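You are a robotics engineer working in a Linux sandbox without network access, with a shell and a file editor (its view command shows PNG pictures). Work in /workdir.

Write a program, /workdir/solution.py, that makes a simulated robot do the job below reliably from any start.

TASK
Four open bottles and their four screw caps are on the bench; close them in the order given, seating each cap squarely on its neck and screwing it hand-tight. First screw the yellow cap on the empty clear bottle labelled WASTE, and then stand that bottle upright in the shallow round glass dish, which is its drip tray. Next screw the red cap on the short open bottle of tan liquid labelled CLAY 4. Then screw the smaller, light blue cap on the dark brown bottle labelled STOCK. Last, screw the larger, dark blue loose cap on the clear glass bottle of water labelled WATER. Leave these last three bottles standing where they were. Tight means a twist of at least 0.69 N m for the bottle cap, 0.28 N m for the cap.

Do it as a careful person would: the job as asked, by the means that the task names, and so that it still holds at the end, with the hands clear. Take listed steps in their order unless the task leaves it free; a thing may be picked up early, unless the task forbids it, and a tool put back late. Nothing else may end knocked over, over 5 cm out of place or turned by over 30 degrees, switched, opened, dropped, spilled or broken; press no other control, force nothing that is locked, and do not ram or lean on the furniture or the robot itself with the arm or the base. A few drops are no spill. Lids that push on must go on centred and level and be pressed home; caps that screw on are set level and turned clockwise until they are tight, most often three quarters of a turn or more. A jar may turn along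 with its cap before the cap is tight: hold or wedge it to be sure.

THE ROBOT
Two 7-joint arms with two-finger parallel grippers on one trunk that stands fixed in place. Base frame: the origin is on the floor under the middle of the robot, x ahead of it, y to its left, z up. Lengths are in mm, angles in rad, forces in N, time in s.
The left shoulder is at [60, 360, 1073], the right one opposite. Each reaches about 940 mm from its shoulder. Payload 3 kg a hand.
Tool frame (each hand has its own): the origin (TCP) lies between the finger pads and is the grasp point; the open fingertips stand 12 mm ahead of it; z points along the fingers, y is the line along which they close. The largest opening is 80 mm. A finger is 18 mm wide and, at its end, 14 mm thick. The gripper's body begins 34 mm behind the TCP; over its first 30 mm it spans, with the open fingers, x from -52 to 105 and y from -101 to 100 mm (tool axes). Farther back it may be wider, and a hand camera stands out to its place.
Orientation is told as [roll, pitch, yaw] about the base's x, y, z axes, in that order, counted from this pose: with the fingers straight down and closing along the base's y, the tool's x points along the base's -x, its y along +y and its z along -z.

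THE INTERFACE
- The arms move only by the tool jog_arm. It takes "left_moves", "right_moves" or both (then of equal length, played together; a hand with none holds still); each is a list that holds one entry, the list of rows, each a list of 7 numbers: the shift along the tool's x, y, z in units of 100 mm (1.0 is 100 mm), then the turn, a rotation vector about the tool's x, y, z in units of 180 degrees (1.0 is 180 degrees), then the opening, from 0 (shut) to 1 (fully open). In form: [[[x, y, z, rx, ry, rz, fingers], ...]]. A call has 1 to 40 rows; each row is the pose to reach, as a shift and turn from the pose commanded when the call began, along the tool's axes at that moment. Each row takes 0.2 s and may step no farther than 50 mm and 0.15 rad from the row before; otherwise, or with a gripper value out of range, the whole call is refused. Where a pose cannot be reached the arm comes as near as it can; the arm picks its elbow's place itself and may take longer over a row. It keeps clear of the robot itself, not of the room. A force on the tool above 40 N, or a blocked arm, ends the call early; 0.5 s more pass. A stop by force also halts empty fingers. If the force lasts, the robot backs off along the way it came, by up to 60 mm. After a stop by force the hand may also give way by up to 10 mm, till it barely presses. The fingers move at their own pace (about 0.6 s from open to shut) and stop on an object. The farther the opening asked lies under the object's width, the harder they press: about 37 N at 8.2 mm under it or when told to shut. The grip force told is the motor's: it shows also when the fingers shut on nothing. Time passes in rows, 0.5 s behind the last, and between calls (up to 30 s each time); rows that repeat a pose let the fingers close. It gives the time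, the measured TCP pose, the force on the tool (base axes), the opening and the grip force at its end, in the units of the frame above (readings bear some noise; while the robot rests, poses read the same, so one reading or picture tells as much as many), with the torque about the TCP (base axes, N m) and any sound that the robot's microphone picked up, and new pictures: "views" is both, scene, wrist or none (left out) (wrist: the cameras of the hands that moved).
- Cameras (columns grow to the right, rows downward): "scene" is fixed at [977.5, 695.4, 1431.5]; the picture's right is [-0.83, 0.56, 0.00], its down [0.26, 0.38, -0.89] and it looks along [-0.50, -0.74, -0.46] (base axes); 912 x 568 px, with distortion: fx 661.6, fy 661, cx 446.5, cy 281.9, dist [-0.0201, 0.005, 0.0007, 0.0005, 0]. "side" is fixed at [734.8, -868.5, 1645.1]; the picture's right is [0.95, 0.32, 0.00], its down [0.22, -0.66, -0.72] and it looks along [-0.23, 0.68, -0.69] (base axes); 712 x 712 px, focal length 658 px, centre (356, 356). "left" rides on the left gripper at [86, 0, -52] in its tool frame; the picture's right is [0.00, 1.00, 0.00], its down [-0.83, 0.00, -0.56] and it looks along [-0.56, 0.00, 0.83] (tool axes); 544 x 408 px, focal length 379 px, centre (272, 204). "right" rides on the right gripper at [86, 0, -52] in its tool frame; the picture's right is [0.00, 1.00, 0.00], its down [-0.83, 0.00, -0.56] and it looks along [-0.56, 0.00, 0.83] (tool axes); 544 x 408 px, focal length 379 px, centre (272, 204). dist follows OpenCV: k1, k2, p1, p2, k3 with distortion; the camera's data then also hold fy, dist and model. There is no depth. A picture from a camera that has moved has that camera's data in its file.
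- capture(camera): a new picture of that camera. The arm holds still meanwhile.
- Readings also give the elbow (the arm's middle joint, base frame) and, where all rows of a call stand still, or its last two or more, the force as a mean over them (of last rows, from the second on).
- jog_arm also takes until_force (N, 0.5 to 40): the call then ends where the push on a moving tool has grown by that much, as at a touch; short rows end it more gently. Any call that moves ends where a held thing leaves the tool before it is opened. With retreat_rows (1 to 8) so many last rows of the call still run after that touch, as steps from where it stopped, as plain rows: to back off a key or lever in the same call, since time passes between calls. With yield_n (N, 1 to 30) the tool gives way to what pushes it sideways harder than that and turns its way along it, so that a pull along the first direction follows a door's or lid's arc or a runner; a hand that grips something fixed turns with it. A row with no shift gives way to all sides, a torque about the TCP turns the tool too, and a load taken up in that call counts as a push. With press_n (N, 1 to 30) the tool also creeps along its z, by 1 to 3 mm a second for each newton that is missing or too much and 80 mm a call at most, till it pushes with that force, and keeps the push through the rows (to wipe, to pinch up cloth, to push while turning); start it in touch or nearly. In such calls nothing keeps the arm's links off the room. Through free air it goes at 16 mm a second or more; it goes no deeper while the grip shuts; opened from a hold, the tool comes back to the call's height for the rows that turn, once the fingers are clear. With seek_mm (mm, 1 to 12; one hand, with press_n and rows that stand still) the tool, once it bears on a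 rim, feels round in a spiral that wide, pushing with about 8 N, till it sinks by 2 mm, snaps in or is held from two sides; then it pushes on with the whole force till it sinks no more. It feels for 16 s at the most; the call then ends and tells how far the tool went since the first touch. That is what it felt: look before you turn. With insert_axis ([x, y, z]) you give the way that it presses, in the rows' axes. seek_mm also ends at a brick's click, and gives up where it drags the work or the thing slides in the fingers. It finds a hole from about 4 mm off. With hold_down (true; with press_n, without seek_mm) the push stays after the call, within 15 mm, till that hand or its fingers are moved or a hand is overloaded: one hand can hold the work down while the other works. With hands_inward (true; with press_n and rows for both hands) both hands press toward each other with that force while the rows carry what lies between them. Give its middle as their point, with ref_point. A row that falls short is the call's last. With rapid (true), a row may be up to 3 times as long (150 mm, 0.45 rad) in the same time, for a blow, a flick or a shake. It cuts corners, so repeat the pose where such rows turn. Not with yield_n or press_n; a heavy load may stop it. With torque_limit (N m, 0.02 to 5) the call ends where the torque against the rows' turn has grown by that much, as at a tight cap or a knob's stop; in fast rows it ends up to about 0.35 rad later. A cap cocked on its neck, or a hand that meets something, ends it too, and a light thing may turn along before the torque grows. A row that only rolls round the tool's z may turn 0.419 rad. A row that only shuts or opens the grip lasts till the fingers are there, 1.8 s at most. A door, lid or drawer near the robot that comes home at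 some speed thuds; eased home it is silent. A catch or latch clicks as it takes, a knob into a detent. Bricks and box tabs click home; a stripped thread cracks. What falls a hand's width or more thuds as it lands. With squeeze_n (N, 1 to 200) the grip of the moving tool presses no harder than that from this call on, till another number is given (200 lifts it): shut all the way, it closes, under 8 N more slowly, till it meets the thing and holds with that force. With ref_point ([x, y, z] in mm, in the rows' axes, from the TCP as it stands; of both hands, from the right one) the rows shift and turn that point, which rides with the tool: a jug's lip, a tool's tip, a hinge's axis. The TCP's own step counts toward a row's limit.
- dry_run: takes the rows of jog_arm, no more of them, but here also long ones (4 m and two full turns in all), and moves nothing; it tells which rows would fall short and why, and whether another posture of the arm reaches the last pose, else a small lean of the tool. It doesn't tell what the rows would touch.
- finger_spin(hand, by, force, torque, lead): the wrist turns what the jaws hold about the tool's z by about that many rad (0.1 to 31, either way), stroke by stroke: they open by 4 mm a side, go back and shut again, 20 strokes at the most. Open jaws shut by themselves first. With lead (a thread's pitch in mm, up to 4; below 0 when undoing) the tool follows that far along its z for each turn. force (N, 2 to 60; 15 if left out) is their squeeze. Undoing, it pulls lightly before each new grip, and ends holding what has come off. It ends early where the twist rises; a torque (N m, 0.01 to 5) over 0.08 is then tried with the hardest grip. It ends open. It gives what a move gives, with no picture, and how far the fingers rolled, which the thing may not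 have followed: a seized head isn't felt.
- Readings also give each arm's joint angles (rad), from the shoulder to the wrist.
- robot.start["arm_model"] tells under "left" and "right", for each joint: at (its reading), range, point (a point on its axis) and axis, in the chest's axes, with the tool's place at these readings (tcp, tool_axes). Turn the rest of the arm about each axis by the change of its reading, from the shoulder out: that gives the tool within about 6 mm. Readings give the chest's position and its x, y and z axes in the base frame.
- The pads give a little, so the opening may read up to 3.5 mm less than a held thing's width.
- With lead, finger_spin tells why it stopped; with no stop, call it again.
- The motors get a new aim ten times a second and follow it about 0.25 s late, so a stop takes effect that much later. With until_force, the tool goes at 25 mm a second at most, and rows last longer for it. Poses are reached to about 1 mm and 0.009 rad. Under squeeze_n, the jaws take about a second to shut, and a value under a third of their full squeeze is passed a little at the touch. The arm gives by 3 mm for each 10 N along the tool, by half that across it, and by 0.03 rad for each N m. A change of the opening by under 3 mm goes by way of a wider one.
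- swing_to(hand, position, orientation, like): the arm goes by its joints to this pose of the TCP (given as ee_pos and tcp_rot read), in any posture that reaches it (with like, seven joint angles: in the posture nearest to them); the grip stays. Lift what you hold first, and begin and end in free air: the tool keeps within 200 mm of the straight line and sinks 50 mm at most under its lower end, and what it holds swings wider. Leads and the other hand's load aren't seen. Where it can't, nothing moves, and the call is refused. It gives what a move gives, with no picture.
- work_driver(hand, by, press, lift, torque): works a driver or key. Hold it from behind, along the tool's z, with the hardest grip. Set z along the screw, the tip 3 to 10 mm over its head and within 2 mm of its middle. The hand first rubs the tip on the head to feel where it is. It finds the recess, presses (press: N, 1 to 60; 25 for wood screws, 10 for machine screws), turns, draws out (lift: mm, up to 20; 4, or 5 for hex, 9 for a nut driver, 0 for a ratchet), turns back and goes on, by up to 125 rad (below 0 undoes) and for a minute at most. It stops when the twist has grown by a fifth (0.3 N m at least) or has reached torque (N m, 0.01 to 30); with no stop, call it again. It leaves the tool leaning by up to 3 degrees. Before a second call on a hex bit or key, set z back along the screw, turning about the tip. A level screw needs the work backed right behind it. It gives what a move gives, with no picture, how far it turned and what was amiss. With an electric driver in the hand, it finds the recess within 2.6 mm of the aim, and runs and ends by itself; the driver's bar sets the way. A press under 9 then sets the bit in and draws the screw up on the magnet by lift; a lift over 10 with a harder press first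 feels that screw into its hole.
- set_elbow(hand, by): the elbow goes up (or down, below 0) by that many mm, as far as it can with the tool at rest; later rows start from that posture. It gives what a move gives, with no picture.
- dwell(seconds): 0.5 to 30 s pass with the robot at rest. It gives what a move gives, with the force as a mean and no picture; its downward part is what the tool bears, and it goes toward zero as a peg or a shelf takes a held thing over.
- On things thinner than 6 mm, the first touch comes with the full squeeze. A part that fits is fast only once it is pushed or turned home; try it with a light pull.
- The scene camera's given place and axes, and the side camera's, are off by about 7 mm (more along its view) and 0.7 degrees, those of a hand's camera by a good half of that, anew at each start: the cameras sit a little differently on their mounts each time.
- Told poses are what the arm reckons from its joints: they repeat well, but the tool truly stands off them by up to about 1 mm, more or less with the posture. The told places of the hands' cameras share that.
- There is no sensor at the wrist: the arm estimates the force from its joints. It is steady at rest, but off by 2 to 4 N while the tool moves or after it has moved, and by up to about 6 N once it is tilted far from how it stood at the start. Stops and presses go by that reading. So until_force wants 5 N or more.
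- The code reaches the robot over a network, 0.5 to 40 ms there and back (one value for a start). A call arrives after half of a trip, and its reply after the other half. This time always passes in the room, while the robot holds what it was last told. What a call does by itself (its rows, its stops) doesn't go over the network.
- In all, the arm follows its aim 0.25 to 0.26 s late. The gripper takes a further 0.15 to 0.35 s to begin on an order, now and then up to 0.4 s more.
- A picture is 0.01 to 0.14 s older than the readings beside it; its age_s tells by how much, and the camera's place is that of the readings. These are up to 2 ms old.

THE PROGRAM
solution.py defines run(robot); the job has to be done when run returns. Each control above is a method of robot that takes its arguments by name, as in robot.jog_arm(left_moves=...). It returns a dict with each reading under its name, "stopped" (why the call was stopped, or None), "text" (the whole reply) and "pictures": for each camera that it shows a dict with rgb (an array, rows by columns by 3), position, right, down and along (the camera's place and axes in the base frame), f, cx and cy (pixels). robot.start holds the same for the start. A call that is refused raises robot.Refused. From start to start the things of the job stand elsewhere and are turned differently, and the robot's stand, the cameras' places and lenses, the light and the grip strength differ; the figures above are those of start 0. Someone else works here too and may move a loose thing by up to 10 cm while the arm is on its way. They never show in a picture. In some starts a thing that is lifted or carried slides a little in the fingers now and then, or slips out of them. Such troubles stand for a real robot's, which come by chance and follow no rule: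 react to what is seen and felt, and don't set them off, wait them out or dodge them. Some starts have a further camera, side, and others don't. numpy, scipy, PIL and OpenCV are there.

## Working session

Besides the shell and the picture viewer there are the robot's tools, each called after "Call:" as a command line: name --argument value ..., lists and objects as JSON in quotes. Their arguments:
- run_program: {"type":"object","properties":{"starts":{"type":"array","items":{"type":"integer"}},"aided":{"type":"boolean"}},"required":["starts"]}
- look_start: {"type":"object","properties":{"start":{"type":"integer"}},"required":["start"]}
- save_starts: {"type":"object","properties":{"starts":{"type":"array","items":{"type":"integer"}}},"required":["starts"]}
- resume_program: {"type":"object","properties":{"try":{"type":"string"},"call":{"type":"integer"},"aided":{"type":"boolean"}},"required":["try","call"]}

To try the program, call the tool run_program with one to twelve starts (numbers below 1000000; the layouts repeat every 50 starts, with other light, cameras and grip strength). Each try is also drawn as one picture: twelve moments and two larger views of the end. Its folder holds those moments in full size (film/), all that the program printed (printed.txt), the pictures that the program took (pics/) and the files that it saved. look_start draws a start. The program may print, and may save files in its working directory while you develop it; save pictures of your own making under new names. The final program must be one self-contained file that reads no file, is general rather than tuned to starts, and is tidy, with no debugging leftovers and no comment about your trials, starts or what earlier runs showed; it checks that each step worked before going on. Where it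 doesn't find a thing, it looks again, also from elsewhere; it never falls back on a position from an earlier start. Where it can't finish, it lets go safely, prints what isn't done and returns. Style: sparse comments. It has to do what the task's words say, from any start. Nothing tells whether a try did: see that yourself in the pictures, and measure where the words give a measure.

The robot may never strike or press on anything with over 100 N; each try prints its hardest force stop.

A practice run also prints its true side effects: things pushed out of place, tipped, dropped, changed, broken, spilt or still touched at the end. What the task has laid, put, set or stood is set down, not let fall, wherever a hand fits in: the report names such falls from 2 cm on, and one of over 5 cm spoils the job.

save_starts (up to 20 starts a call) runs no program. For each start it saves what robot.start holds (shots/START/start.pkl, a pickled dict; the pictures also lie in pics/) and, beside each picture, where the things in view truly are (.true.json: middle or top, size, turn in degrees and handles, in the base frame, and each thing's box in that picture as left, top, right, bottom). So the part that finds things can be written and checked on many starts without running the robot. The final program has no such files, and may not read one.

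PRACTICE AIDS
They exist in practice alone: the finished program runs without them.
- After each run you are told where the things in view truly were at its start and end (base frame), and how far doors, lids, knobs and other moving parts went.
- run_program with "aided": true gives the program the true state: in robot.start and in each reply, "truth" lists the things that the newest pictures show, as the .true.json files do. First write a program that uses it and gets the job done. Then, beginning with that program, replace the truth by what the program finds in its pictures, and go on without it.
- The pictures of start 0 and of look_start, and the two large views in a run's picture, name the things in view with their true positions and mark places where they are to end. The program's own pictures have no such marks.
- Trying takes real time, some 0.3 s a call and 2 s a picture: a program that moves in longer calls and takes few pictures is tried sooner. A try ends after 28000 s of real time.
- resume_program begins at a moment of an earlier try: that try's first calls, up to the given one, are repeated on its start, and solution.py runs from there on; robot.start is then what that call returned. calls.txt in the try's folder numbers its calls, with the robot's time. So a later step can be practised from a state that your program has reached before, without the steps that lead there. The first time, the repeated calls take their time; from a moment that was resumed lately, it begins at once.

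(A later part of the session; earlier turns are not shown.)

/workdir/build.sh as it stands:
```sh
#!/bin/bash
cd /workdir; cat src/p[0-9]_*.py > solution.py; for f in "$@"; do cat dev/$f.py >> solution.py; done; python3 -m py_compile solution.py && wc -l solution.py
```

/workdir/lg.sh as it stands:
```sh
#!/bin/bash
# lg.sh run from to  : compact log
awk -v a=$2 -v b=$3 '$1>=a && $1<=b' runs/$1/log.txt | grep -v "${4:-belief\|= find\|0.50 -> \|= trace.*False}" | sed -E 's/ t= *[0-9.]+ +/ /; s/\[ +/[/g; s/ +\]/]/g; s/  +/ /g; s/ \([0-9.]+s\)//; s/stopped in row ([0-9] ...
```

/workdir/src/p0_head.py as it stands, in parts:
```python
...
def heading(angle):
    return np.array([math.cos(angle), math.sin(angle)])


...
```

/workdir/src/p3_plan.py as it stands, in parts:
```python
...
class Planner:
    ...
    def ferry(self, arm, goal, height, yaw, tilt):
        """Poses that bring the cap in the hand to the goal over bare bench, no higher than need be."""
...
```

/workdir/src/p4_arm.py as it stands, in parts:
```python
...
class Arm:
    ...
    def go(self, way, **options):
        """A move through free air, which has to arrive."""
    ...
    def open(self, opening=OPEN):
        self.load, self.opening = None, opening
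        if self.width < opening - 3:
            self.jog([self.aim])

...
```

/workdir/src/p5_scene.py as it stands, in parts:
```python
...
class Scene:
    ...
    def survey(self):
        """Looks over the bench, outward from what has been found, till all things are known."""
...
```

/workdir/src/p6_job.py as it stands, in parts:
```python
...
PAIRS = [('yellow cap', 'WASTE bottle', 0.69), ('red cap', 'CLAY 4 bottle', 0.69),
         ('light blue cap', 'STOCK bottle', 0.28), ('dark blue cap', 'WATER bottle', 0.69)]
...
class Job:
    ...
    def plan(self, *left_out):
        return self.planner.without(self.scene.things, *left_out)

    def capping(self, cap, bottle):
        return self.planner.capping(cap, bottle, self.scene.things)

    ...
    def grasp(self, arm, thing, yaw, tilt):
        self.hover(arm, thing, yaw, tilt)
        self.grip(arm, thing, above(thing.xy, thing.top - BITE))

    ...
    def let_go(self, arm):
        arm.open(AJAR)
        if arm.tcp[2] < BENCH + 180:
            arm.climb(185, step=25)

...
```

Call:
run_program --starts '[310,360,410,350,352,356,361,365,370,373,376,379]'

```text
start 310: the program ran to its end; ended at 821 s after 422 calls; force stops 0; side effects: none; picture: runs/028_start310/film.png
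truly, at the start (base frame, mm): waste bottle middle [344.0, 461.0, 970.0], turned 87.0 degrees; petri dish middle [673.0, 136.0, 907.0], turned -32.0 degrees; sample bottle middle [393.0, 632.0, 957.0], turned 52.0 degrees; lab bottle middle [522.0, 515.0, 968.0], turned -51.0 degrees; water bottle middle [590.0, 322.0, 970.0], turned -135.0 degrees; cap middle [445.0, 361.0, 913.0], turned -45.0 degrees; bottle cap middle [530.0, 276.0, 913.0], turned -45.0 degrees; bottle cap middle [212.0, 608.0, 915.0], turned -45.0 degrees; medium capillary tube middle [763.0, 439.0, 1072.0]; vial head middle [744.0, 485.0, 998.0], turned -45.0 degrees
truly, at the end (base frame, mm): waste bottle middle [673.0, 136.0, 974.0], turned 43.0 degrees; petri dish middle [673.0, 136.0, 907.0], turned -32.0 degrees; sample bottle middle [394.0, 632.0, 957.0], turned 54.0 degrees; lab bottle middle [522.0, 516.0, 968.0], turned -51.0 degrees; water bottle middle [591.0, 324.0, 970.0], turned -141.0 degrees; bottle cap middle [394.0, 632.0, 1001.0], turned 98.0 degrees; tube cap middle [374.0, 883.0, 966.0], turned -45.0 degrees; tube cap middle [402.0, 855.0, 966.0], turned -45.0 degrees; tube cap middle [346.0, 911.0, 966.0], turned -45.0 degrees; tube cap middle [317.0, 940.0, 966.0], turned -45.0 degrees; sample tube middle [374.0, 883.0, 936.0], turned -45.0 degrees; sample tube middle [402.0, 855.0, 936.0], turned -45.0 degrees; sample tube middle [346.0, 911.0, 936.0], turned -45.0 degrees; sample tube middle [317.0, 940.0, 936.0], turned -45.0 degrees; tube stand middle [346.0, 884.0, 915.0], turned -45.0 degrees; centrifuge mains switch middle [114.0, 941.0, 941.0], turned to -12.0 degrees (shut -12.0, open 12.0)
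truly, parts that move: pressure knob turns from 0 (shut) to 270 (open) degrees: 135 at the start, 135 to 135 on the way, 135 at the end; centrifuge mains switch turns from -12 (shut) to 12 (open) degrees: -12 at the start, -12 to -12 on the way, -12 at the end; centrifuge lid turns from 0 (shut) to 100 (open) degrees: -0 at the start, -0 to -0 on the way, -0 at the end; centrifuge stop button slides from 0 (shut) to 3 (open) mm: -0 at the start, -0 to -0 on the way, -0 at the end; centrifuge start button slides from 0 (shut) to 3 (open) mm: -0 at the start, -0 to -0 on the way, -0 at the end
All four bottles are closed.
real 1185 s, cpu 36 s, calls 422, views 80

start 360: the program ran to its end; ended at 824 s after 419 calls; force stops 0; side effects: none; picture: runs/028_start360/film.png
truly, at the start (base frame, mm): waste bottle middle [344.0, 461.0, 970.0], turned 87.0 degrees; petri dish middle [673.0, 136.0, 907.0], turned -32.0 degrees; sample bottle middle [393.0, 632.0, 957.0], turned 52.0 degrees; lab bottle middle [522.0, 515.0, 968.0], turned -51.0 degrees; water bottle middle [590.0, 322.0, 970.0], turned -135.0 degrees; cap middle [445.0, 361.0, 913.0], turned -45.0 degrees; bottle cap middle [212.0, 608.0, 915.0], turned -45.0 degrees; bottle cap middle [205.0, 714.0, 913.0], turned -45.0 degrees; bottle cap middle [530.0, 276.0, 913.0], turned -45.0 degrees; tube cap middle [402.0, 855.0, 966.0], turned -45.0 degrees; medium capillary tube middle [763.0, 439.0, 1072.0]; vial head middle [744.0, 485.0, 998.0], turned -45.0 degrees; sample tube middle [402.0, 855.0, 936.0], turned -45.0 degrees
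truly, at the end (base frame, mm): waste bottle middle [673.0, 135.0, 974.0], turned 44.0 degrees; petri dish middle [673.0, 136.0, 907.0], turned -32.0 degrees; sample bottle middle [393.0, 633.0, 957.0], turned 49.0 degrees; lab bottle middle [522.0, 515.0, 968.0], turned -51.0 degrees; water bottle middle [591.0, 323.0, 970.0], turned -142.0 degrees; bottle cap middle [393.0, 633.0, 1001.0], turned 93.0 degrees; tube cap middle [374.0, 883.0, 966.0], turned -45.0 degrees; tube cap middle [402.0, 855.0, 966.0], turned -45.0 degrees; tube cap middle [346.0, 911.0, 966.0], turned -45.0 degrees; tube cap middle [317.0, 940.0, 966.0], turned -45.0 degrees; sample tube middle [374.0, 883.0, 936.0], turned -45.0 degrees; sample tube middle [402.0, 855.0, 936.0], turned -45.0 degrees; tube stand middle [346.0, 884.0, 915.0], turned -45.0 degrees; centrifuge mains switch middle [114.0, 941.0, 941.0], turned to -12.0 degrees (shut -12.0, open 12.0); cap middle [522.0, 515.0, 1029.0], turned -39.0 degrees; centrifuge lid middle [142.0, 1104.0, 1063.0], turned to -0.0 degrees (shut 0.0, open 100.0)
truly, parts that move: centrifuge mains switch turns from -12 (shut) to 12 (open) degrees: -12 at the start, -12 to -12 on the way, -12 at the end; centrifuge stop button slides from 0 (shut) to 3 (open) mm: -0 at the start, -0 to -0 on the way, -0 at the end; centrifuge start button slides from 0 (shut) to 3 (open) mm: -0 at the start, -0 to -0 on the way, -0 at the end; centrifuge lid turns from 0 (shut) to 100 (open) degrees: -0 at the start, -0 to -0 on the way, -0 at the end
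All four bottles are closed.
real 1235 s, cpu 35 s, calls 419, views 81

start 410: the program ran to its end; ended at 833 s after 432 calls; force stops 0; side effects: none; picture: runs/028_start410/film.png
truly, at the start (base frame, mm): waste bottle middle [343.0, 461.0, 970.0], turned 88.0 degrees; petri dish middle [673.0, 136.0, 907.0], turned -32.0 degrees; sample bottle middle [393.0, 632.0, 957.0], turned 52.0 degrees; lab bottle middle [522.0, 515.0, 968.0], turned -51.0 degrees; water bottle middle [590.0, 323.0, 970.0], turned -135.0 degrees; bottle cap middle [530.0, 276.0, 913.0], turned -45.0 degrees; bottle cap middle [212.0, 608.0, 915.0], turned -45.0 degrees; cap middle [445.0, 361.0, 913.0], turned -45.0 degrees; tube cap middle [402.0, 855.0, 966.0], turned -45.0 degrees; bottle cap middle [205.0, 714.0, 913.0], turned -45.0 degrees; tube cap middle [374.0, 883.0, 966.0], turned -45.0 degrees; sample tube middle [402.0, 855.0, 936.0], turned -45.0 degrees
truly, at the end (base frame, mm): waste bottle middle [673.0, 136.0, 974.0], turned 43.0 degrees; petri dish middle [673.0, 136.0, 907.0], turned -32.0 degrees; sample bottle middle [392.0, 633.0, 957.0], turned 51.0 degrees; lab bottle middle [520.0, 513.0, 968.0], turned -51.0 degrees; water bottle middle [591.0, 321.0, 970.0], turned -141.0 degrees; bottle cap middle [392.0, 633.0, 1001.0], turned 96.0 degrees; tube cap middle [374.0, 883.0, 966.0], turned -45.0 degrees; tube cap middle [402.0, 855.0, 966.0], turned -45.0 degrees; tube cap middle [345.0, 912.0, 966.0], turned -45.0 degrees; tube cap middle [317.0, 940.0, 966.0], turned -45.0 degrees; sample tube middle [402.0, 855.0, 936.0], turned -45.0 degrees; sample tube middle [345.0, 912.0, 936.0], turned -45.0 degrees; sample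 tube middle [317.0, 940.0, 936.0], turned -45.0 degrees; tube stand middle [346.0, 884.0, 915.0], turned -45.0 degrees; centrifuge mains switch middle [113.0, 941.0, 941.0], turned to -12.0 degrees (shut -12.0, open 12.0); cap middle [520.0, 513.0, 1029.0], turned -39.0 degrees
truly, parts that move: centrifuge mains switch turns from -12 (shut) to 12 (open) degrees: -12 at the start, -12 to -12 on the way, -12 at the end; centrifuge lid turns from 0 (shut) to 100 (open) degrees: -0 at the start, -0 to -0 on the way, -0 at the end; centrifuge stop button slides from 0 (shut) to 3 (open) mm: -0 at the start, -0 to -0 on the way, -0 at the end; centrifuge start button slides from 0 (shut) to 3 (open) mm: -0 at the start, -0 to -0 on the way, -0 at the end; top drawer slides from 0 (shut) to 475 (open) mm: 0 at the start, 0 to 0 on the way, 0 at the end
All four bottles are closed.
real 1191 s, cpu 24 s, calls 432, views 77

start 350: the program ran to its end; ended at 804 s after 420 calls; force stops 0; side effects: none; picture: runs/028_start350/film.png
truly, at the start (base frame, mm): waste bottle middle [582.0, 72.0, 970.0], turned -176.0 degrees; petri dish middle [639.0, -504.0, 907.0], turned -153.0 degrees; sample bottle middle [680.0, 145.0, 957.0], turned -172.0 degrees; lab bottle middle [681.0, 27.0, 968.0], turned 8.0 degrees; water bottle middle [766.0, -96.0, 970.0], turned -94.0 degrees; bottle cap middle [630.0, 280.0, 915.0], turned -90.0 degrees; bottle cap middle [700.0, 360.0, 913.0], turned -90.0 degrees; bottle cap middle [620.0, -180.0, 913.0], turned -90.0 degrees; cap middle [620.0, -60.0, 913.0], turned -90.0 degrees; tube cap middle [939.0, 320.0, 966.0], turned -90.0 degrees; tube cap middle [939.0, 360.0, 966.0], turned -90.0 degrees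; tube cap middle [939.0, 400.0, 966.0], turned -90.0 degrees; sample tube middle [939.0, 320.0, 936.0], turned -90.0 degrees; tube cap middle [939.0, 440.0, 966.0], turned -90.0 degrees; sample tube middle [939.0, 360.0, 936.0], turned -90.0 degrees; tube stand middle [920.0, 380.0, 915.0], turned -90.0 degrees
truly, at the end (base frame, mm): waste bottle middle [638.0, -504.0, 974.0], turned 127.0 degrees; petri dish middle [639.0, -504.0, 907.0], turned -153.0 degrees; sample bottle middle [679.0, 147.0, 957.0], turned 180.0 degrees; lab bottle middle [680.0, 29.0, 968.0], turned 7.0 degrees; water bottle middle [767.0, -98.0, 970.0], turned -99.0 degrees; bottle cap middle [638.0, -504.0, 1034.0], turned -116.0 degrees
truly, parts that move: centrifuge mains switch turns from -12 (shut) to 12 (open) degrees: -12 at the start, -12 to -12 on the way, -12 at the end; centrifuge lid turns from 0 (shut) to 100 (open) degrees: -0 at the start, -0 to -0 on the way, -0 at the end; top drawer slides from 0 (shut) to 475 (open) mm: 0 at the start, 0 to 0 on the way, 0 at the end
All four bottles are closed.
real 1204 s, cpu 17 s, calls 419, views 63

start 352: the program ran to its end; ended at 839 s after 440 calls; force stops 0; side effects: none; picture: runs/028_start352/film.png
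truly, at the start (base frame, mm): waste bottle middle [587.0, 4.0, 970.0], turned 16.0 degrees; petri dish middle [695.0, -542.0, 907.0], turned 50.0 degrees; sample bottle middle [770.0, 150.0, 957.0], turned -90.0 degrees; lab bottle middle [785.0, 52.0, 968.0], turned -178.0 degrees; water bottle middle [701.0, -208.0, 970.0], turned -80.0 degrees; bottle cap middle [630.0, 230.0, 915.0], turned -90.0 degrees; bottle cap middle [700.0, 310.0, 913.0], turned -90.0 degrees; bottle cap middle [620.0, -230.0, 913.0], turned -90.0 degrees; cap middle [620.0, -110.0, 913.0], turned -90.0 degrees; long capillary tube middle [873.0, -396.0, 1072.0]; medium capillary tube middle [900.0, -279.0, 1072.0]; green capillary tube middle [884.0, -343.0, 1037.0]; tube cap middle [939.0, 270.0, 966.0], turned -90.0 degrees; gas manifold middle [872.0, -265.0, 994.0], turned -90.0 degrees; tube cap middle [939.0, 310.0, 966.0], turned -90.0 degrees; tube cap middle [939.0, 350.0, 966.0], turned -90.0 degrees
truly, at the end (base frame, mm): waste bottle middle [694.0, -542.0, 974.0], turned -41.0 degrees; petri dish middle [695.0, -542.0, 907.0], turned 50.0 degrees; sample bottle middle [773.0, 150.0, 957.0], turned -98.0 degrees; lab bottle middle [785.0, 52.0, 968.0], turned 179.0 degrees; water bottle middle [701.0, -207.0, 970.0], turned -85.0 degrees
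truly, parts that move: centrifuge mains switch turns from -12 (shut) to 12 (open) degrees: -12 at the start, -12 to -12 on the way, -12 at the end; top drawer slides from 0 (shut) to 475 (open) mm: 0 at the start, 0 to 0 on the way, 0 at the end
All four bottles are closed.
real 1234 s, cpu 17 s, calls 440, views 65

start 356: the program ran to its end; ended at 934 s after 470 calls; force stops 0; side effects: none; picture: runs/028_start356/film.png
truly, at the start (base frame, mm): waste bottle middle [642.0, 41.0, 970.0], turned 55.0 degrees; petri dish middle [731.0, -481.0, 907.0], turned -114.0 degrees; sample bottle middle [840.0, 135.0, 957.0], turned 77.0 degrees; lab bottle middle [750.0, -23.0, 968.0], turned -22.0 degrees; water bottle middle [816.0, -144.0, 970.0], turned -86.0 degrees; bottle cap middle [680.0, 230.0, 915.0], turned -90.0 degrees; bottle cap middle [670.0, -230.0, 913.0], turned -90.0 degrees; bottle cap middle [750.0, 310.0, 913.0], turned -90.0 degrees; cap middle [670.0, -110.0, 913.0], turned -90.0 degrees
truly, at the end (base frame, mm): waste bottle middle [730.0, -481.0, 974.0], turned 4.0 degrees; petri dish middle [731.0, -481.0, 907.0], turned -114.0 degrees; sample bottle middle [840.0, 134.0, 957.0], turned 71.0 degrees; lab bottle middle [747.0, -19.0, 968.0], turned -23.0 degrees; water bottle middle [816.0, -143.0, 970.0], turned -90.0 degrees
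truly, parts that move: centrifuge mains switch turns from -12 (shut) to 12 (open) degrees: -12 at the start, -12 to -12 on the way, -12 at the end; centrifuge stop button slides from 0 (shut) to 3 (open) mm: -0 at the start, -0 to -0 on the way, -0 at the end; top drawer slides from 0 (shut) to 475 (open) mm: 0 at the start, 0 to 0 on the way, 0 at the end
!! 151 seat the red cap has slid in the fingers
All four bottles are closed.
real 1354 s, cpu 20 s, calls 470, views 77

start 361: the program ran to its end; ended at 778 s after 392 calls; force stops 0; side effects: none; picture: runs/028_start361/film.png
truly, at the start (base frame, mm): waste bottle middle [594.0, 126.0, 970.0], turned 69.0 degrees; petri dish middle [608.0, -504.0, 907.0], turned 88.0 degrees; sample bottle middle [710.0, 134.0, 957.0], turned -29.0 degrees; lab bottle middle [721.0, -110.0, 968.0], turned 63.0 degrees; water bottle middle [709.0, -303.0, 970.0], turned 46.0 degrees; bottle cap middle [620.0, -230.0, 913.0], turned -90.0 degrees; bottle cap middle [630.0, 230.0, 915.0], turned -90.0 degrees; cap middle [620.0, -110.0, 913.0], turned -90.0 degrees; green capillary tube middle [884.0, -343.0, 1037.0]; gas manifold middle [871.0, -265.0, 994.0], turned -90.0 degrees; vial head middle [886.0, -418.0, 995.0], turned -90.0 degrees; vial head middle [897.0, -357.0, 995.0], turned -90.0 degrees; vial head middle [911.0, -297.0, 1000.0], turned -90.0 degrees; bottle cap middle [700.0, 310.0, 913.0], turned -90.0 degrees; glass vial middle [887.0, -419.0, 958.0], turned -90.0 degrees; glass vial middle [898.0, -358.0, 958.0], turned -90.0 degrees
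truly, at the end (base frame, mm): waste bottle middle [607.0, -503.0, 974.0], turned 7.0 degrees; petri dish middle [608.0, -504.0, 907.0], turned 88.0 degrees; sample bottle middle [706.0, 126.0, 957.0], turned -33.0 degrees; lab bottle middle [722.0, -109.0, 968.0], turned 56.0 degrees; water bottle middle [710.0, -302.0, 970.0], turned 44.0 degrees; bottle cap middle [607.0, -503.0, 1034.0], turned -111.0 degrees
truly, parts that move: centrifuge mains switch turns from -12 (shut) to 12 (open) degrees: -12 at the start, -12 to -12 on the way, -12 at the end; top drawer slides from 0 (shut) to 475 (open) mm: 0 at the start, 0 to 0 on the way, 0 at the end
All four bottles are closed.
real 1152 s, cpu 16 s, calls 392, views 63

start 365: the program ran to its end; ended at 833 s after 430 calls; force stops 0; side effects: none; picture: runs/028_start365/film.png
truly, at the start (base frame, mm): waste bottle middle [638.0, -11.0, 970.0], turned 104.0 degrees; petri dish middle [776.0, -589.0, 907.0], turned -19.0 degrees; sample bottle middle [750.0, 97.0, 957.0], turned 174.0 degrees; lab bottle middle [782.0, -128.0, 968.0], turned -11.0 degrees; water bottle middle [647.0, -402.0, 970.0], turned 136.0 degrees; bottle cap middle [680.0, 180.0, 915.0], turned -90.0 degrees; bottle cap middle [750.0, 260.0, 913.0], turned -90.0 degrees; bottle cap middle [670.0, -280.0, 913.0], turned -90.0 degrees; cap middle [670.0, -160.0, 913.0], turned -90.0 degrees; tube cap middle [989.0, 220.0, 966.0], turned -90.0 degrees; tube cap middle [989.0, 260.0, 966.0], turned -90.0 degrees; tube cap middle [989.0, 300.0, 966.0], turned -90.0 degrees; centrifuge mains switch middle [846.0, 485.0, 941.0], turned to -12.0 degrees (shut -12.0, open 12.0); long capillary tube middle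 [923.0, -446.0, 1072.0]; sample tube middle [989.0, 220.0, 936.0], turned -90.0 degrees; tube stand middle [970.0, 280.0, 915.0], turned -90.0 degrees
truly, at the end (base frame, mm): waste bottle middle [775.0, -588.0, 974.0], turned 55.0 degrees; petri dish middle [776.0, -589.0, 907.0], turned -19.0 degrees; sample bottle middle [749.0, 97.0, 957.0], turned 170.0 degrees; lab bottle middle [782.0, -131.0, 968.0], turned -12.0 degrees; water bottle middle [646.0, -401.0, 970.0], turned 128.0 degrees
truly, parts that move: centrifuge mains switch turns from -12 (shut) to 12 (open) degrees: -12 at the start, -12 to -12 on the way, -12 at the end; centrifuge lid turns from 0 (shut) to 100 (open) degrees: -0 at the start, -0 to -0 on the way, -0 at the end
All four bottles are closed.
real 1173 s, cpu 17 s, calls 430, views 65

start 370: the program ran to its end; ended at 812 s after 411 calls; force stops 0; side effects: none; picture: runs/028_start370/film.png
truly, at the start (base frame, mm): waste bottle middle [585.0, 84.0, 970.0], turned -18.0 degrees; petri dish middle [714.0, -465.0, 907.0], turned 146.0 degrees; sample bottle middle [753.0, 137.0, 957.0], turned 58.0 degrees; lab bottle middle [783.0, -31.0, 968.0], turned -177.0 degrees; water bottle middle [637.0, -337.0, 970.0], turned 114.0 degrees; bottle cap middle [620.0, -230.0, 913.0], turned -90.0 degrees; long capillary tube middle [873.0, -396.0, 1072.0]; bottle cap middle [630.0, 230.0, 915.0], turned -90.0 degrees; green capillary tube middle [884.0, -343.0, 1037.0]; bottle cap middle [700.0, 310.0, 913.0], turned -90.0 degrees; cap middle [620.0, -110.0, 913.0], turned -90.0 degrees; gas manifold middle [872.0, -265.0, 994.0], turned -90.0 degrees; vial head middle [887.0, -418.0, 995.0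], turned -90.0 degrees; vial head middle [897.0, -357.0, 995.0], turned -90.0 degrees; vial head middle [911.0, -296.0, 1000.0], turned -90.0 degrees; glass vial middle [887.0, -419.0, 958.0], turned -90.0 degrees
truly, at the end (base frame, mm): waste bottle middle [713.0, -465.0, 974.0], turned -77.0 degrees; petri dish middle [714.0, -465.0, 907.0], turned 146.0 degrees; sample bottle middle [751.0, 137.0, 957.0], turned 42.0 degrees; lab bottle middle [785.0, -32.0, 968.0], turned 179.0 degrees; water bottle middle [636.0, -337.0, 970.0], turned 102.0 degrees
truly, parts that move: centrifuge mains switch turns from -12 (shut) to 12 (open) degrees: -12 at the start, -12 to -12 on the way, -12 at the end; centrifuge lid turns from 0 (shut) to 100 (open) degrees: -0 at the start, -0 to -0 on the way, -0 at the end; top drawer slides from 0 (shut) to 475 (open) mm: 0 at the start, 0 to 0 on the way, 0 at the end
All four bottles are closed.
real 1218 s, cpu 15 s, calls 411, views 56

start 373: the program ran to its end; ended at 822 s after 417 calls; force stops 0; side effects: none; picture: runs/028_start373/film.png
truly, at the start (base frame, mm): waste bottle middle [578.0, 77.0, 970.0], turned -92.0 degrees; petri dish middle [745.0, -558.0, 907.0], turned 4.0 degrees; sample bottle middle [751.0, 85.0, 957.0], turned -170.0 degrees; lab bottle middle [725.0, -76.0, 968.0], turned -159.0 degrees; water bottle middle [749.0, -218.0, 970.0], turned 66.0 degrees; bottle cap middle [620.0, -230.0, 913.0], turned -90.0 degrees; medium capillary tube middle [900.0, -280.0, 1072.0]; green capillary tube middle [884.0, -343.0, 1037.0]; cap middle [620.0, -110.0, 913.0], turned -90.0 degrees; gas manifold middle [871.0, -265.0, 994.0], turned -90.0 degrees; vial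 head middle [911.0, -297.0, 1000.0], turned -90.0 degrees; vial head middle [897.0, -357.0, 995.0], turned -90.0 degrees; vial head middle [919.0, -233.0, 998.0], turned -90.0 degrees; bottle cap middle [630.0, 230.0, 915.0], turned -90.0 degrees; vial head middle [886.0, -418.0, 995.0], turned -90.0 degrees; glass vial middle [909.0, -296.0, 958.0], turned -90.0 degrees
truly, at the end (base frame, mm): waste bottle middle [744.0, -557.0, 974.0], turned -163.0 degrees; petri dish middle [745.0, -558.0, 907.0], turned 4.0 degrees; sample bottle middle [740.0, 90.0, 957.0], turned -176.0 degrees; lab bottle middle [729.0, -73.0, 968.0], turned -169.0 degrees; water bottle middle [750.0, -216.0, 970.0], turned 53.0 degrees
truly, parts that move: centrifuge mains switch turns from -12 (shut) to 12 (open) degrees: -12 at the start, -12 to -12 on the way, -12 at the end; top drawer slides from 0 (shut) to 475 (open) mm: 0 at the start, 0 to 0 on the way, 0 at the end
All four bottles are closed.
real 1231 s, cpu 18 s, calls 417, views 69

start 376: the program ran to its end; ended at 1503 s after 683 calls; force stops 0; side effects: stock bottle/cap on the floor; picture: runs/028_start376/film.png
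truly, at the start (base frame, mm): waste bottle middle [610.0, 23.0, 970.0], turned 69.0 degrees; petri dish middle [734.0, -612.0, 907.0], turned -119.0 degrees; sample bottle middle [777.0, 38.0, 957.0], turned -102.0 degrees; lab bottle middle [728.0, -104.0, 968.0], turned -54.0 degrees; water bottle middle [750.0, -261.0, 970.0], turned -67.0 degrees; bottle cap middle [630.0, 180.0, 915.0], turned -90.0 degrees; bottle cap middle [700.0, 260.0, 913.0], turned -90.0 degrees; bottle cap middle [620.0, -280.0, 913.0], turned -90.0 degrees; cap middle [620.0, -160.0, 913.0], turned -90.0 degrees; long capillary tube middle [873.0, -446.0, 1072.0]; medium capillary tube middle [900.0, -329.0, 1072.0]; green capillary tube middle [884.0, -393.0, 1037.0]; gas manifold middle [872.0, -315.0, 994.0], turned -90.0 degrees; tube cap middle [939.0, 220.0, 966.0], turned -90.0 degrees
truly, at the end (base frame, mm): waste bottle middle [733.0, -612.0, 974.0], turned 0.0 degrees; petri dish middle [734.0, -612.0, 907.0], turned -119.0 degrees; sample bottle middle [776.0, 38.0, 957.0], turned -105.0 degrees; lab bottle middle [728.0, -104.0, 968.0], turned -54.0 degrees; water bottle middle [750.0, -261.0, 970.0], turned -67.0 degrees
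truly, parts that move: centrifuge mains switch turns from -12 (shut) to 12 (open) degrees: -12 at the start, -12 to -12 on the way, -12 at the end; centrifuge stop button slides from 0 (shut) to 3 (open) mm: -0 at the start, -0 to -0 on the way, -0 at the end; centrifuge start button slides from 0 (shut) to 3 (open) mm: -0 at the start, -0 to -0 on the way, -0 at the end; centrifuge lid turns from 0 (shut) to 100 (open) degrees: -0 at the start, -0 to -0 on the way, -0 at the end
!! 282 hover the light blue cap slipped out of the fingers
!! 365 seek_fallen the light blue cap is nowhere to be seen
!! 442 seek_fallen the light blue cap is nowhere to be seen
!! 529 seek_fallen the light blue cap is nowhere to be seen
!! 603 seek_fallen the light blue cap is nowhere to be seen
!! 680 seek_fallen the light blue cap is nowhere to be seen
Stopped: the light blue cap is nowhere to be seen.
Not done: put the light blue cap on the STOCK bottle; tighten the light blue cap; leave the STOCK bottle where it was; put the dark blue cap on the WATER bottle; tighten the dark blue cap; leave the WATER bottle where it was; check the place of the WASTE bottle; check the place of the CLAY 4 bottle; check the place of the STOCK bottle
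real 1712 s, cpu 122 s, calls 683, views 182

start 379: the program ran to its end; ended at 826 s after 407 calls; force stops 0; side effects: none; picture: runs/028_start379/film.png
truly, at the start (base frame, mm): waste bottle middle [602.0, 57.0, 970.0], turned 173.0 degrees; petri dish middle [567.0, -425.0, 907.0], turned -25.0 degrees; sample bottle middle [718.0, 73.0, 957.0], turned 98.0 degrees; lab bottle middle [671.0, -88.0, 968.0], turned 64.0 degrees; water bottle middle [688.0, -363.0, 970.0], turned -34.0 degrees; bottle cap middle [570.0, -280.0, 913.0], turned -90.0 degrees; bottle cap middle [580.0, 180.0, 915.0], turned -90.0 degrees; cap middle [570.0, -160.0, 913.0], turned -90.0 degrees; medium capillary tube middle [850.0, -330.0, 1072.0]; long capillary tube middle [823.0, -446.0, 1072.0]; green capillary tube middle [834.0, -393.0, 1037.0]; bottle cap middle [650.0, 260.0, 913.0], turned -90.0 degrees; gas manifold middle [821.0, -315.0, 994.0], turned -90.0 degrees; vial head middle [869.0, -283.0, 998.0], turned -90.0 degrees; vial head middle [860.0, -347.0, 1000.0], turned -90.0 degrees; vial head middle [847.0, -407.0, 995.0], turned -90.0 degrees
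truly, at the end (base frame, mm): waste bottle middle [567.0, -425.0, 974.0], turned 126.0 degrees; petri dish middle [567.0, -425.0, 907.0], turned -25.0 degrees; sample bottle middle [718.0, 75.0, 957.0], turned 84.0 degrees; lab bottle middle [670.0, -88.0, 968.0], turned 64.0 degrees; water bottle middle [687.0, -364.0, 970.0], turned -36.0 degrees; bottle cap middle [567.0, -425.0, 1034.0], turned -92.0 degrees
truly, parts that move: centrifuge mains switch turns from -12 (shut) to 12 (open) degrees: -12 at the start, -12 to -12 on the way, -12 at the end; centrifuge lid turns from 0 (shut) to 100 (open) degrees: -0 at the start, -0 to -0 on the way, -0 at the end; centrifuge stop button slides from 0 (shut) to 3 (open) mm: -0 at the start, -0 to -0 on the way, -0 at the end; centrifuge start button slides from 0 (shut) to 3 (open) mm: -0 at the start, -0 to -0 on the way, -0 at the end; top drawer slides from 0 (shut) to 475 (open) mm: 0 at the start, 0 to 0 on the way, 0 at the end
!! 144 seat the red cap has slid in the fingers
All four bottles are closed.
real 1166 s, cpu 17 s, calls 407, views 65
```

```bash
cd /workdir && W=330 ./lg.sh 028_start376 274 290; grep -h "slipped out" -B1 runs/0{16,23,25,27,28}_*/log.txt | grep -v "^--" | sed -E 's/  +/ /g' | cut -c1-220; ls runs/028_start376/film
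```

```text
274 l 9 p=[632.9 102.8 1289.3] r=[0.1 7.2 -24.1] F=[-0.8 0.4 1.8] M=[0.16 -0.01 0.11] w=72.3 g=0.1 q3=0.2
275 l 2 view p=[633.6 103.6 1288.5] r=[0.1 7.2 -23.9] F=[-2.4 -0.2 1.] M=[0.13 -0.21 -0.02] w=72.3 g=0.0 q3=0.2
275 >> empty_hands 
275 >> capping light blue cap@[619.72 -159.58]^0.0
275 = capping light blue cap@[619.72 -159.58]^0.0 -> (0.34, Stroke(right tilt 0 81..-79)) 
275 >> grasp right light blue cap@[619.72 -159.58]^0.0 0.34 0.00
275 >> hover right light blue cap@[619.72 -159.58]^0.0 0.34 0.00
276 l 9 p=[483.5 432.5 1290.1] r=[0.1 0.4 9.7] F=[-1. -0.9 0.3] M=[0.17 0.04 0.17] w=72.3 g=0.1 q3=-0.0
277 r 17 p=[619.4 -158.5 1086.] r=[0.4 0.3 19.7] F=[-1.1 1.2 2.2] M=[-0.11 -0.13 -0.18] w=72.0 g=0.0 q3=0.3
278 r 2 view p=[619.4 -158.7 1085.9] r=[0.4 0.3 19.6] F=[-1.7 -0.1 1.8] M=[-0.03 -0.24 -0.19] w=72.0 g=0.1 q3=0.3
278 = confirm light blue cap@[619.72 -159.58]^0.0 view278 -> True light blue cap@[620.05 -159.62]^0.0
278 >> grip right light blue cap@[620.05 -159.62]^0.0 [620.05 -159.62 919.]
279 r 4 uf9 p=[619.2 -158. 920.1] r=[0.4 0.3 19.7] F=[-0.3 0.8 1.9] M=[0.02 -0.09 0.02] w=72.0 g=0.0 q3=0.3
280 r 1 uf9 p=[619.7 -160.1 919.1] r=[0. 0. 19.7] F=[-0.9 0.3 3.] M=[0.02 -0.12 0.03] w=72.0 g=0.0 q3=0.3
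281 r 1 p=[620. -159.7 918.9] r=[0. 0. 19.7] F=[-0.7 0.9 3.] M=[-0.11 -0.05 -0.06] w=45.9 g=27.3 q3=0.3
281 >> seat Stroke(right tilt 0 81..-79) light blue cap@[620.06 -159.68]^0.0 STOCK bottle@[727.56 -103.6]^0.0
281 >> hover right STOCK bottle@[727.56 -103.6]^0.0 1.41 0.00
282 r 14 p=[682. -145.3 1080.6] r=[-0.3 0.2 53.] F=[-0.6 0.1 2.1] M=[0.03 -0.12 -0.06] w=0.0 g=21.2 q3=0.3 ['heard: thud', 'stopped in row 12 (right hand): the held thing left the tool; the commanded pose is now the measured one']
282 !! TROUBLE hover Trouble('the light blue cap slipped out of the fingers')
282 >> recover 
282 >> let_go left
282 >> let_go right
283 r 1 p=[681.8 -146. 1081.4] r=[-0.3 0.1 53.] F=[0.7 1. 2.9] M=[-0.11 0.1 -0.02] w=71.7 g=0.1 q3=0.3
284 r 18 p=[317.9 -705.6 1290.] r=[0.2 0. -53.] F=[0.7 -0.7 0.9] M=[0.16 0.07 -0.13] w=71.7 g=0.1 q3=-0.2
285 r 1 p=[319.2 -702.8 1290.6] r=[0. 0.1 -52.8] F=[-0.8 0. 1.5] M=[0.07 -0.09 -0.01] w=71.7 g=0.0 q3=-0.2
285 >> put_on light blue cap@[682.08 -145.35]^0.0 STOCK bottle@[727.56 -103.6]^0.0
285 >> review [727.56 -103.6] [682.08 -145.35]
285 >> overlook [685.34 -191.58] 0
286 r 13 p=[555. -224.6 1289.6] r=[-0.2 7. 15.1] F=[-0.3 0.1 2.2] M=[-0.07 -0.05 0.] w=71.7 g=0.1 q3=0.3
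287 r 1 p=[556.1 -227.4 1289.9] r=[0. 7. 15.] F=[0.7 0.9 3.7] M=[-0.12 0.12 -0.03] w=71.7 g=0.0 q3=0.3
288 r 2 view p=[556.1 -227.4 1289.9] r=[-0.1 7. 15.] F=[0.4 0.9 3.3] M=[-0.1 0.07 0.03] w=71.7 g=0.1 q3=0.3
288 >> overlook [776.24 38.6] 0
289 r 13 p=[319.1 -703.7 1288.9] r=[0.5 0. -53.] F=[0.2 1.2 1.9] M=[-0.11 0.03 0.07] w=71.7 g=0.0 q3=-0.2
290 l 9 p=[632.1 103.1 1288.1] r=[0.1 7.2 -23.9] F=[-0.2 -0.9 0.2] M=[0.22 0.09 0.06] w=72.3 g=0.0 q3=0.2
265 t= 534.6 jog r 14 p=[ 683.5 -90.1 1040.3] r=[ -0.2 -10.3 36.6] F=[-2.9 -0.7 0.3] M=[-0.01 -0.41 0.19] w=0.0 g=31.6 q3=0.5 ['stopped in row 8 (right hand): the held thing left the tool; the commanded pose is now the m
265 t= 534.6 !! TROUBLE hover Trouble('the light blue cap slipped out of the fingers')
394 t= 802.2 jog r 5 p=[ 760.4 -171.7 1059.7] r=[ 0.3 -10.2 15.2] F=[-2.2 -1.3 -1. ] M=[ 0.11 -0.3 0.25] w=0.0 g=28.9 q3=0.0 ['stopped in row 5 (right hand): the held thing left the tool; the commanded pose is now the me
394 t= 802.2 !! TROUBLE carry Trouble('the WATER bottle slipped out of the fingers')
195 t= 375.7 jog l 13 p=[ 717.7 141.9 1055. ] r=[ 0. 0.3 25.4] F=[ 1.1 -2.1 -1.5] M=[0.38 0.02 0.03] w=0.0 g=18.7 q3=0.3 ['heard: thud', 'stopped in row 12 (left hand): the held thing left the tool; the commanded pose is
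195 t= 375.7 !! TROUBLE hover Trouble('the red cap slipped out of the fingers')
126 t= 274.9 jog r 3 p=[ 637.1 39.3 1075.4] r=[ 0.1 0. 34.6] F=[0.4 1.3 2.1] M=[-0.09 0.08 -0.34] w=0.0 g=22.7 q3=0.5 ['stopped in row 3 (right hand): the held thing left the tool; the commanded pose is now the measured 
126 t= 274.9 !! TROUBLE carry Trouble('the WASTE bottle slipped out of the fingers')
308 t= 627.8 jog r 14 p=[ 683.7 -89.6 1039.7] r=[ -0.3 -10.1 37.2] F=[ 0.4 -1. 2.9] M=[ 0. -0.07 0.02] w=0.0 g=22.0 q3=0.5 ['stopped in row 8 (right hand): the held thing left the tool; the commanded pose is now the meas
308 t= 627.8 !! TROUBLE hover Trouble('the light blue cap slipped out of the fingers')
 49 t= 102.3 jog l 20 p=[ 668. 230.5 1003.2] r=[-0.1 -0.2 1.4] F=[-0.5 -0.8 -1.2] M=[-0.1 0.19 0.14] w=0.0 g=24.8 q3=-0.2 ['stopped in row 7 (left hand): the held thing left the tool; the commanded pose is now the measur
 49 t= 102.3 !! TROUBLE hover Trouble('the yellow cap slipped out of the fingers')
144 t= 277.1 jog r 40 p=[ 638.6 -88.5 1072.4] r=[ 0.1 -0.2 25.3] F=[-0.9 1.8 1.8] M=[-0.27 -0.23 0.01] w=0.0 g=25.1 q3=0.5 ['stopped in row 15 (right hand): the held thing left the tool; the commanded pose is now the mea
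144 t= 277.1 !! TROUBLE carry Trouble('the WASTE bottle slipped out of the fingers')
282 t= 541.7 jog r 14 p=[ 682. -145.3 1080.6] r=[-0.3 0.2 53. ] F=[-0.6 0.1 2.1] M=[ 0.03 -0.12 -0.06] w=0.0 g=21.2 q3=0.3 ['heard: thud', 'stopped in row 12 (right hand): the held thing left the tool; the commanded pose
282 t= 541.7 !! TROUBLE hover Trouble('the light blue cap slipped out of the fingers')
00_0s.png
01_50s.png
02_92s.png
03_153s.png
04_250s.png
05_353s.png
06_537s.png
07_704s.png
08_868s.png
09_1072s.png
10_1256s.png
11_1503s.png
```

```bash
cd /workdir && for f in runs/*/printed.txt; do n=$(grep -c "slipped out" $f); m=$(grep -c "has slid" $f); if [ $((n+m)) -gt 0 ] && ! grep -q "inject\|def _inj\|INJECT" $(dirname $f)/solution.py; then echo "$(dirname $f | cut -d/ -f2) $(grep "slipped out\|has slid" $f | cut -c4- | sed 's/ in the fingers//; s/ of the fingers//' | tr '\n' ';') $(grep -c 'All four' $f)"; fi; done | cut -c1-200
```

```text
008_start0 48 hover the yellow cap slipped out;69 seat the yellow cap has slid;123 seat the yellow cap has slid; 0
008_start1 49 seat the yellow cap has slid; 1
010_start0 132 carry the WASTE bottle slipped out; 1
011_start14 269 hover the light blue cap slipped out; 0
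011_start17 48 hover the yellow cap slipped out; 1
011_start19 125 carry the WASTE bottle slipped out; 1
011_start6 124 carry the WASTE bottle slipped out; 1
014_start9 130 carry the WASTE bottle slipped out; 1
016_start56 265 hover the light blue cap slipped out;394 carry the WATER bottle slipped out; 1
017_start29 347 seat the dark blue cap has slid; 0
017_start8 267 hover the light blue cap slipped out; 1
018_start68 145 carry the WASTE bottle slipped out; 1
018_start73 128 carry the WASTE bottle slipped out;146 carry the WASTE bottle slipped out; 1
018_start77 316 hover the dark blue cap slipped out; 1
020_start165 157 seat the red cap has slid; 1
022_start159 50 hover the yellow cap slipped out; 1
022_start160 259 hover the light blue cap slipped out; 1
022_start166 128 carry the WASTE bottle slipped out; 1
023_start214 195 hover the red cap slipped out; 1
025_start206 126 carry the WASTE bottle slipped out;308 hover the light blue cap slipped out; 1
025_start226 142 seat the red cap has slid; 0
025_start227 49 hover the yellow cap slipped out; 1
026_start251 53 seat the yellow cap has slid; 1
026_start256 265 seat the dark blue cap has slid; 1
026_start260 303 seat the dark blue cap has slid; 1
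026_start275 272 seat the dark blue cap has slid; 1
026_start277 296 seat the dark blue cap has slid; 1
026_start278 207 seat the red cap has slid; 1
027_start327 144 carry the WASTE bottle slipped out; 1
028_start356 151 seat the red cap has slid; 1
028_start376 282 hover the light blue cap slipped out; 0
028_start379 144 seat the red cap has slid; 1
```

```bash
cd /workdir && cat > dev/e14.py <<'E'


def run(robot):
    job = Job(robot)
    job.scene.survey()
    rng = np.random.default_rng(int(abs(robot.start['left_ee_pos'][0]) * 1000) + int(np.asarray(robot.start['pictures']['left']['rgb']).sum() % 9973))
    out = open('drops.txt', 'w')
    for k, (c, b, _) in enumerate(PAIRS):
        cap, bottle = job.scene.named[c], job.scene.named[b]
        try:
            yaw, stroke = job.capping(cap, bottle)
            arm = stroke.arm
            job.grasp(arm, cap, yaw, stroke.tilt)
            az = rng.choice([180, 90, 0]) * rng.choice([1, -1]) + rng.uniform(-30, 30)
            d = rng.uniform(12, bottle.kind.radius + cap.kind.radius - 2)
            goal = bottle.xy + d * heading(math.radians(az))
            arm.go(job.plan(cap).ferry(arm, goal, max(bottle.top + 55, 185), stroke.first, stroke.tilt), step=45)
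            arm.open()
            robot.dwell(seconds=4)
            print(k, round(az), round(d), np.round(goal), file=out, flush=True)
            print(k, round(az), round(d), end='; ')
        except Exception as e:
            print(k, 'skip', end='; ')
            for arm in job.arms: job.let_go(arm)
E
./build.sh e14
```

```text
1919 solution.py
```

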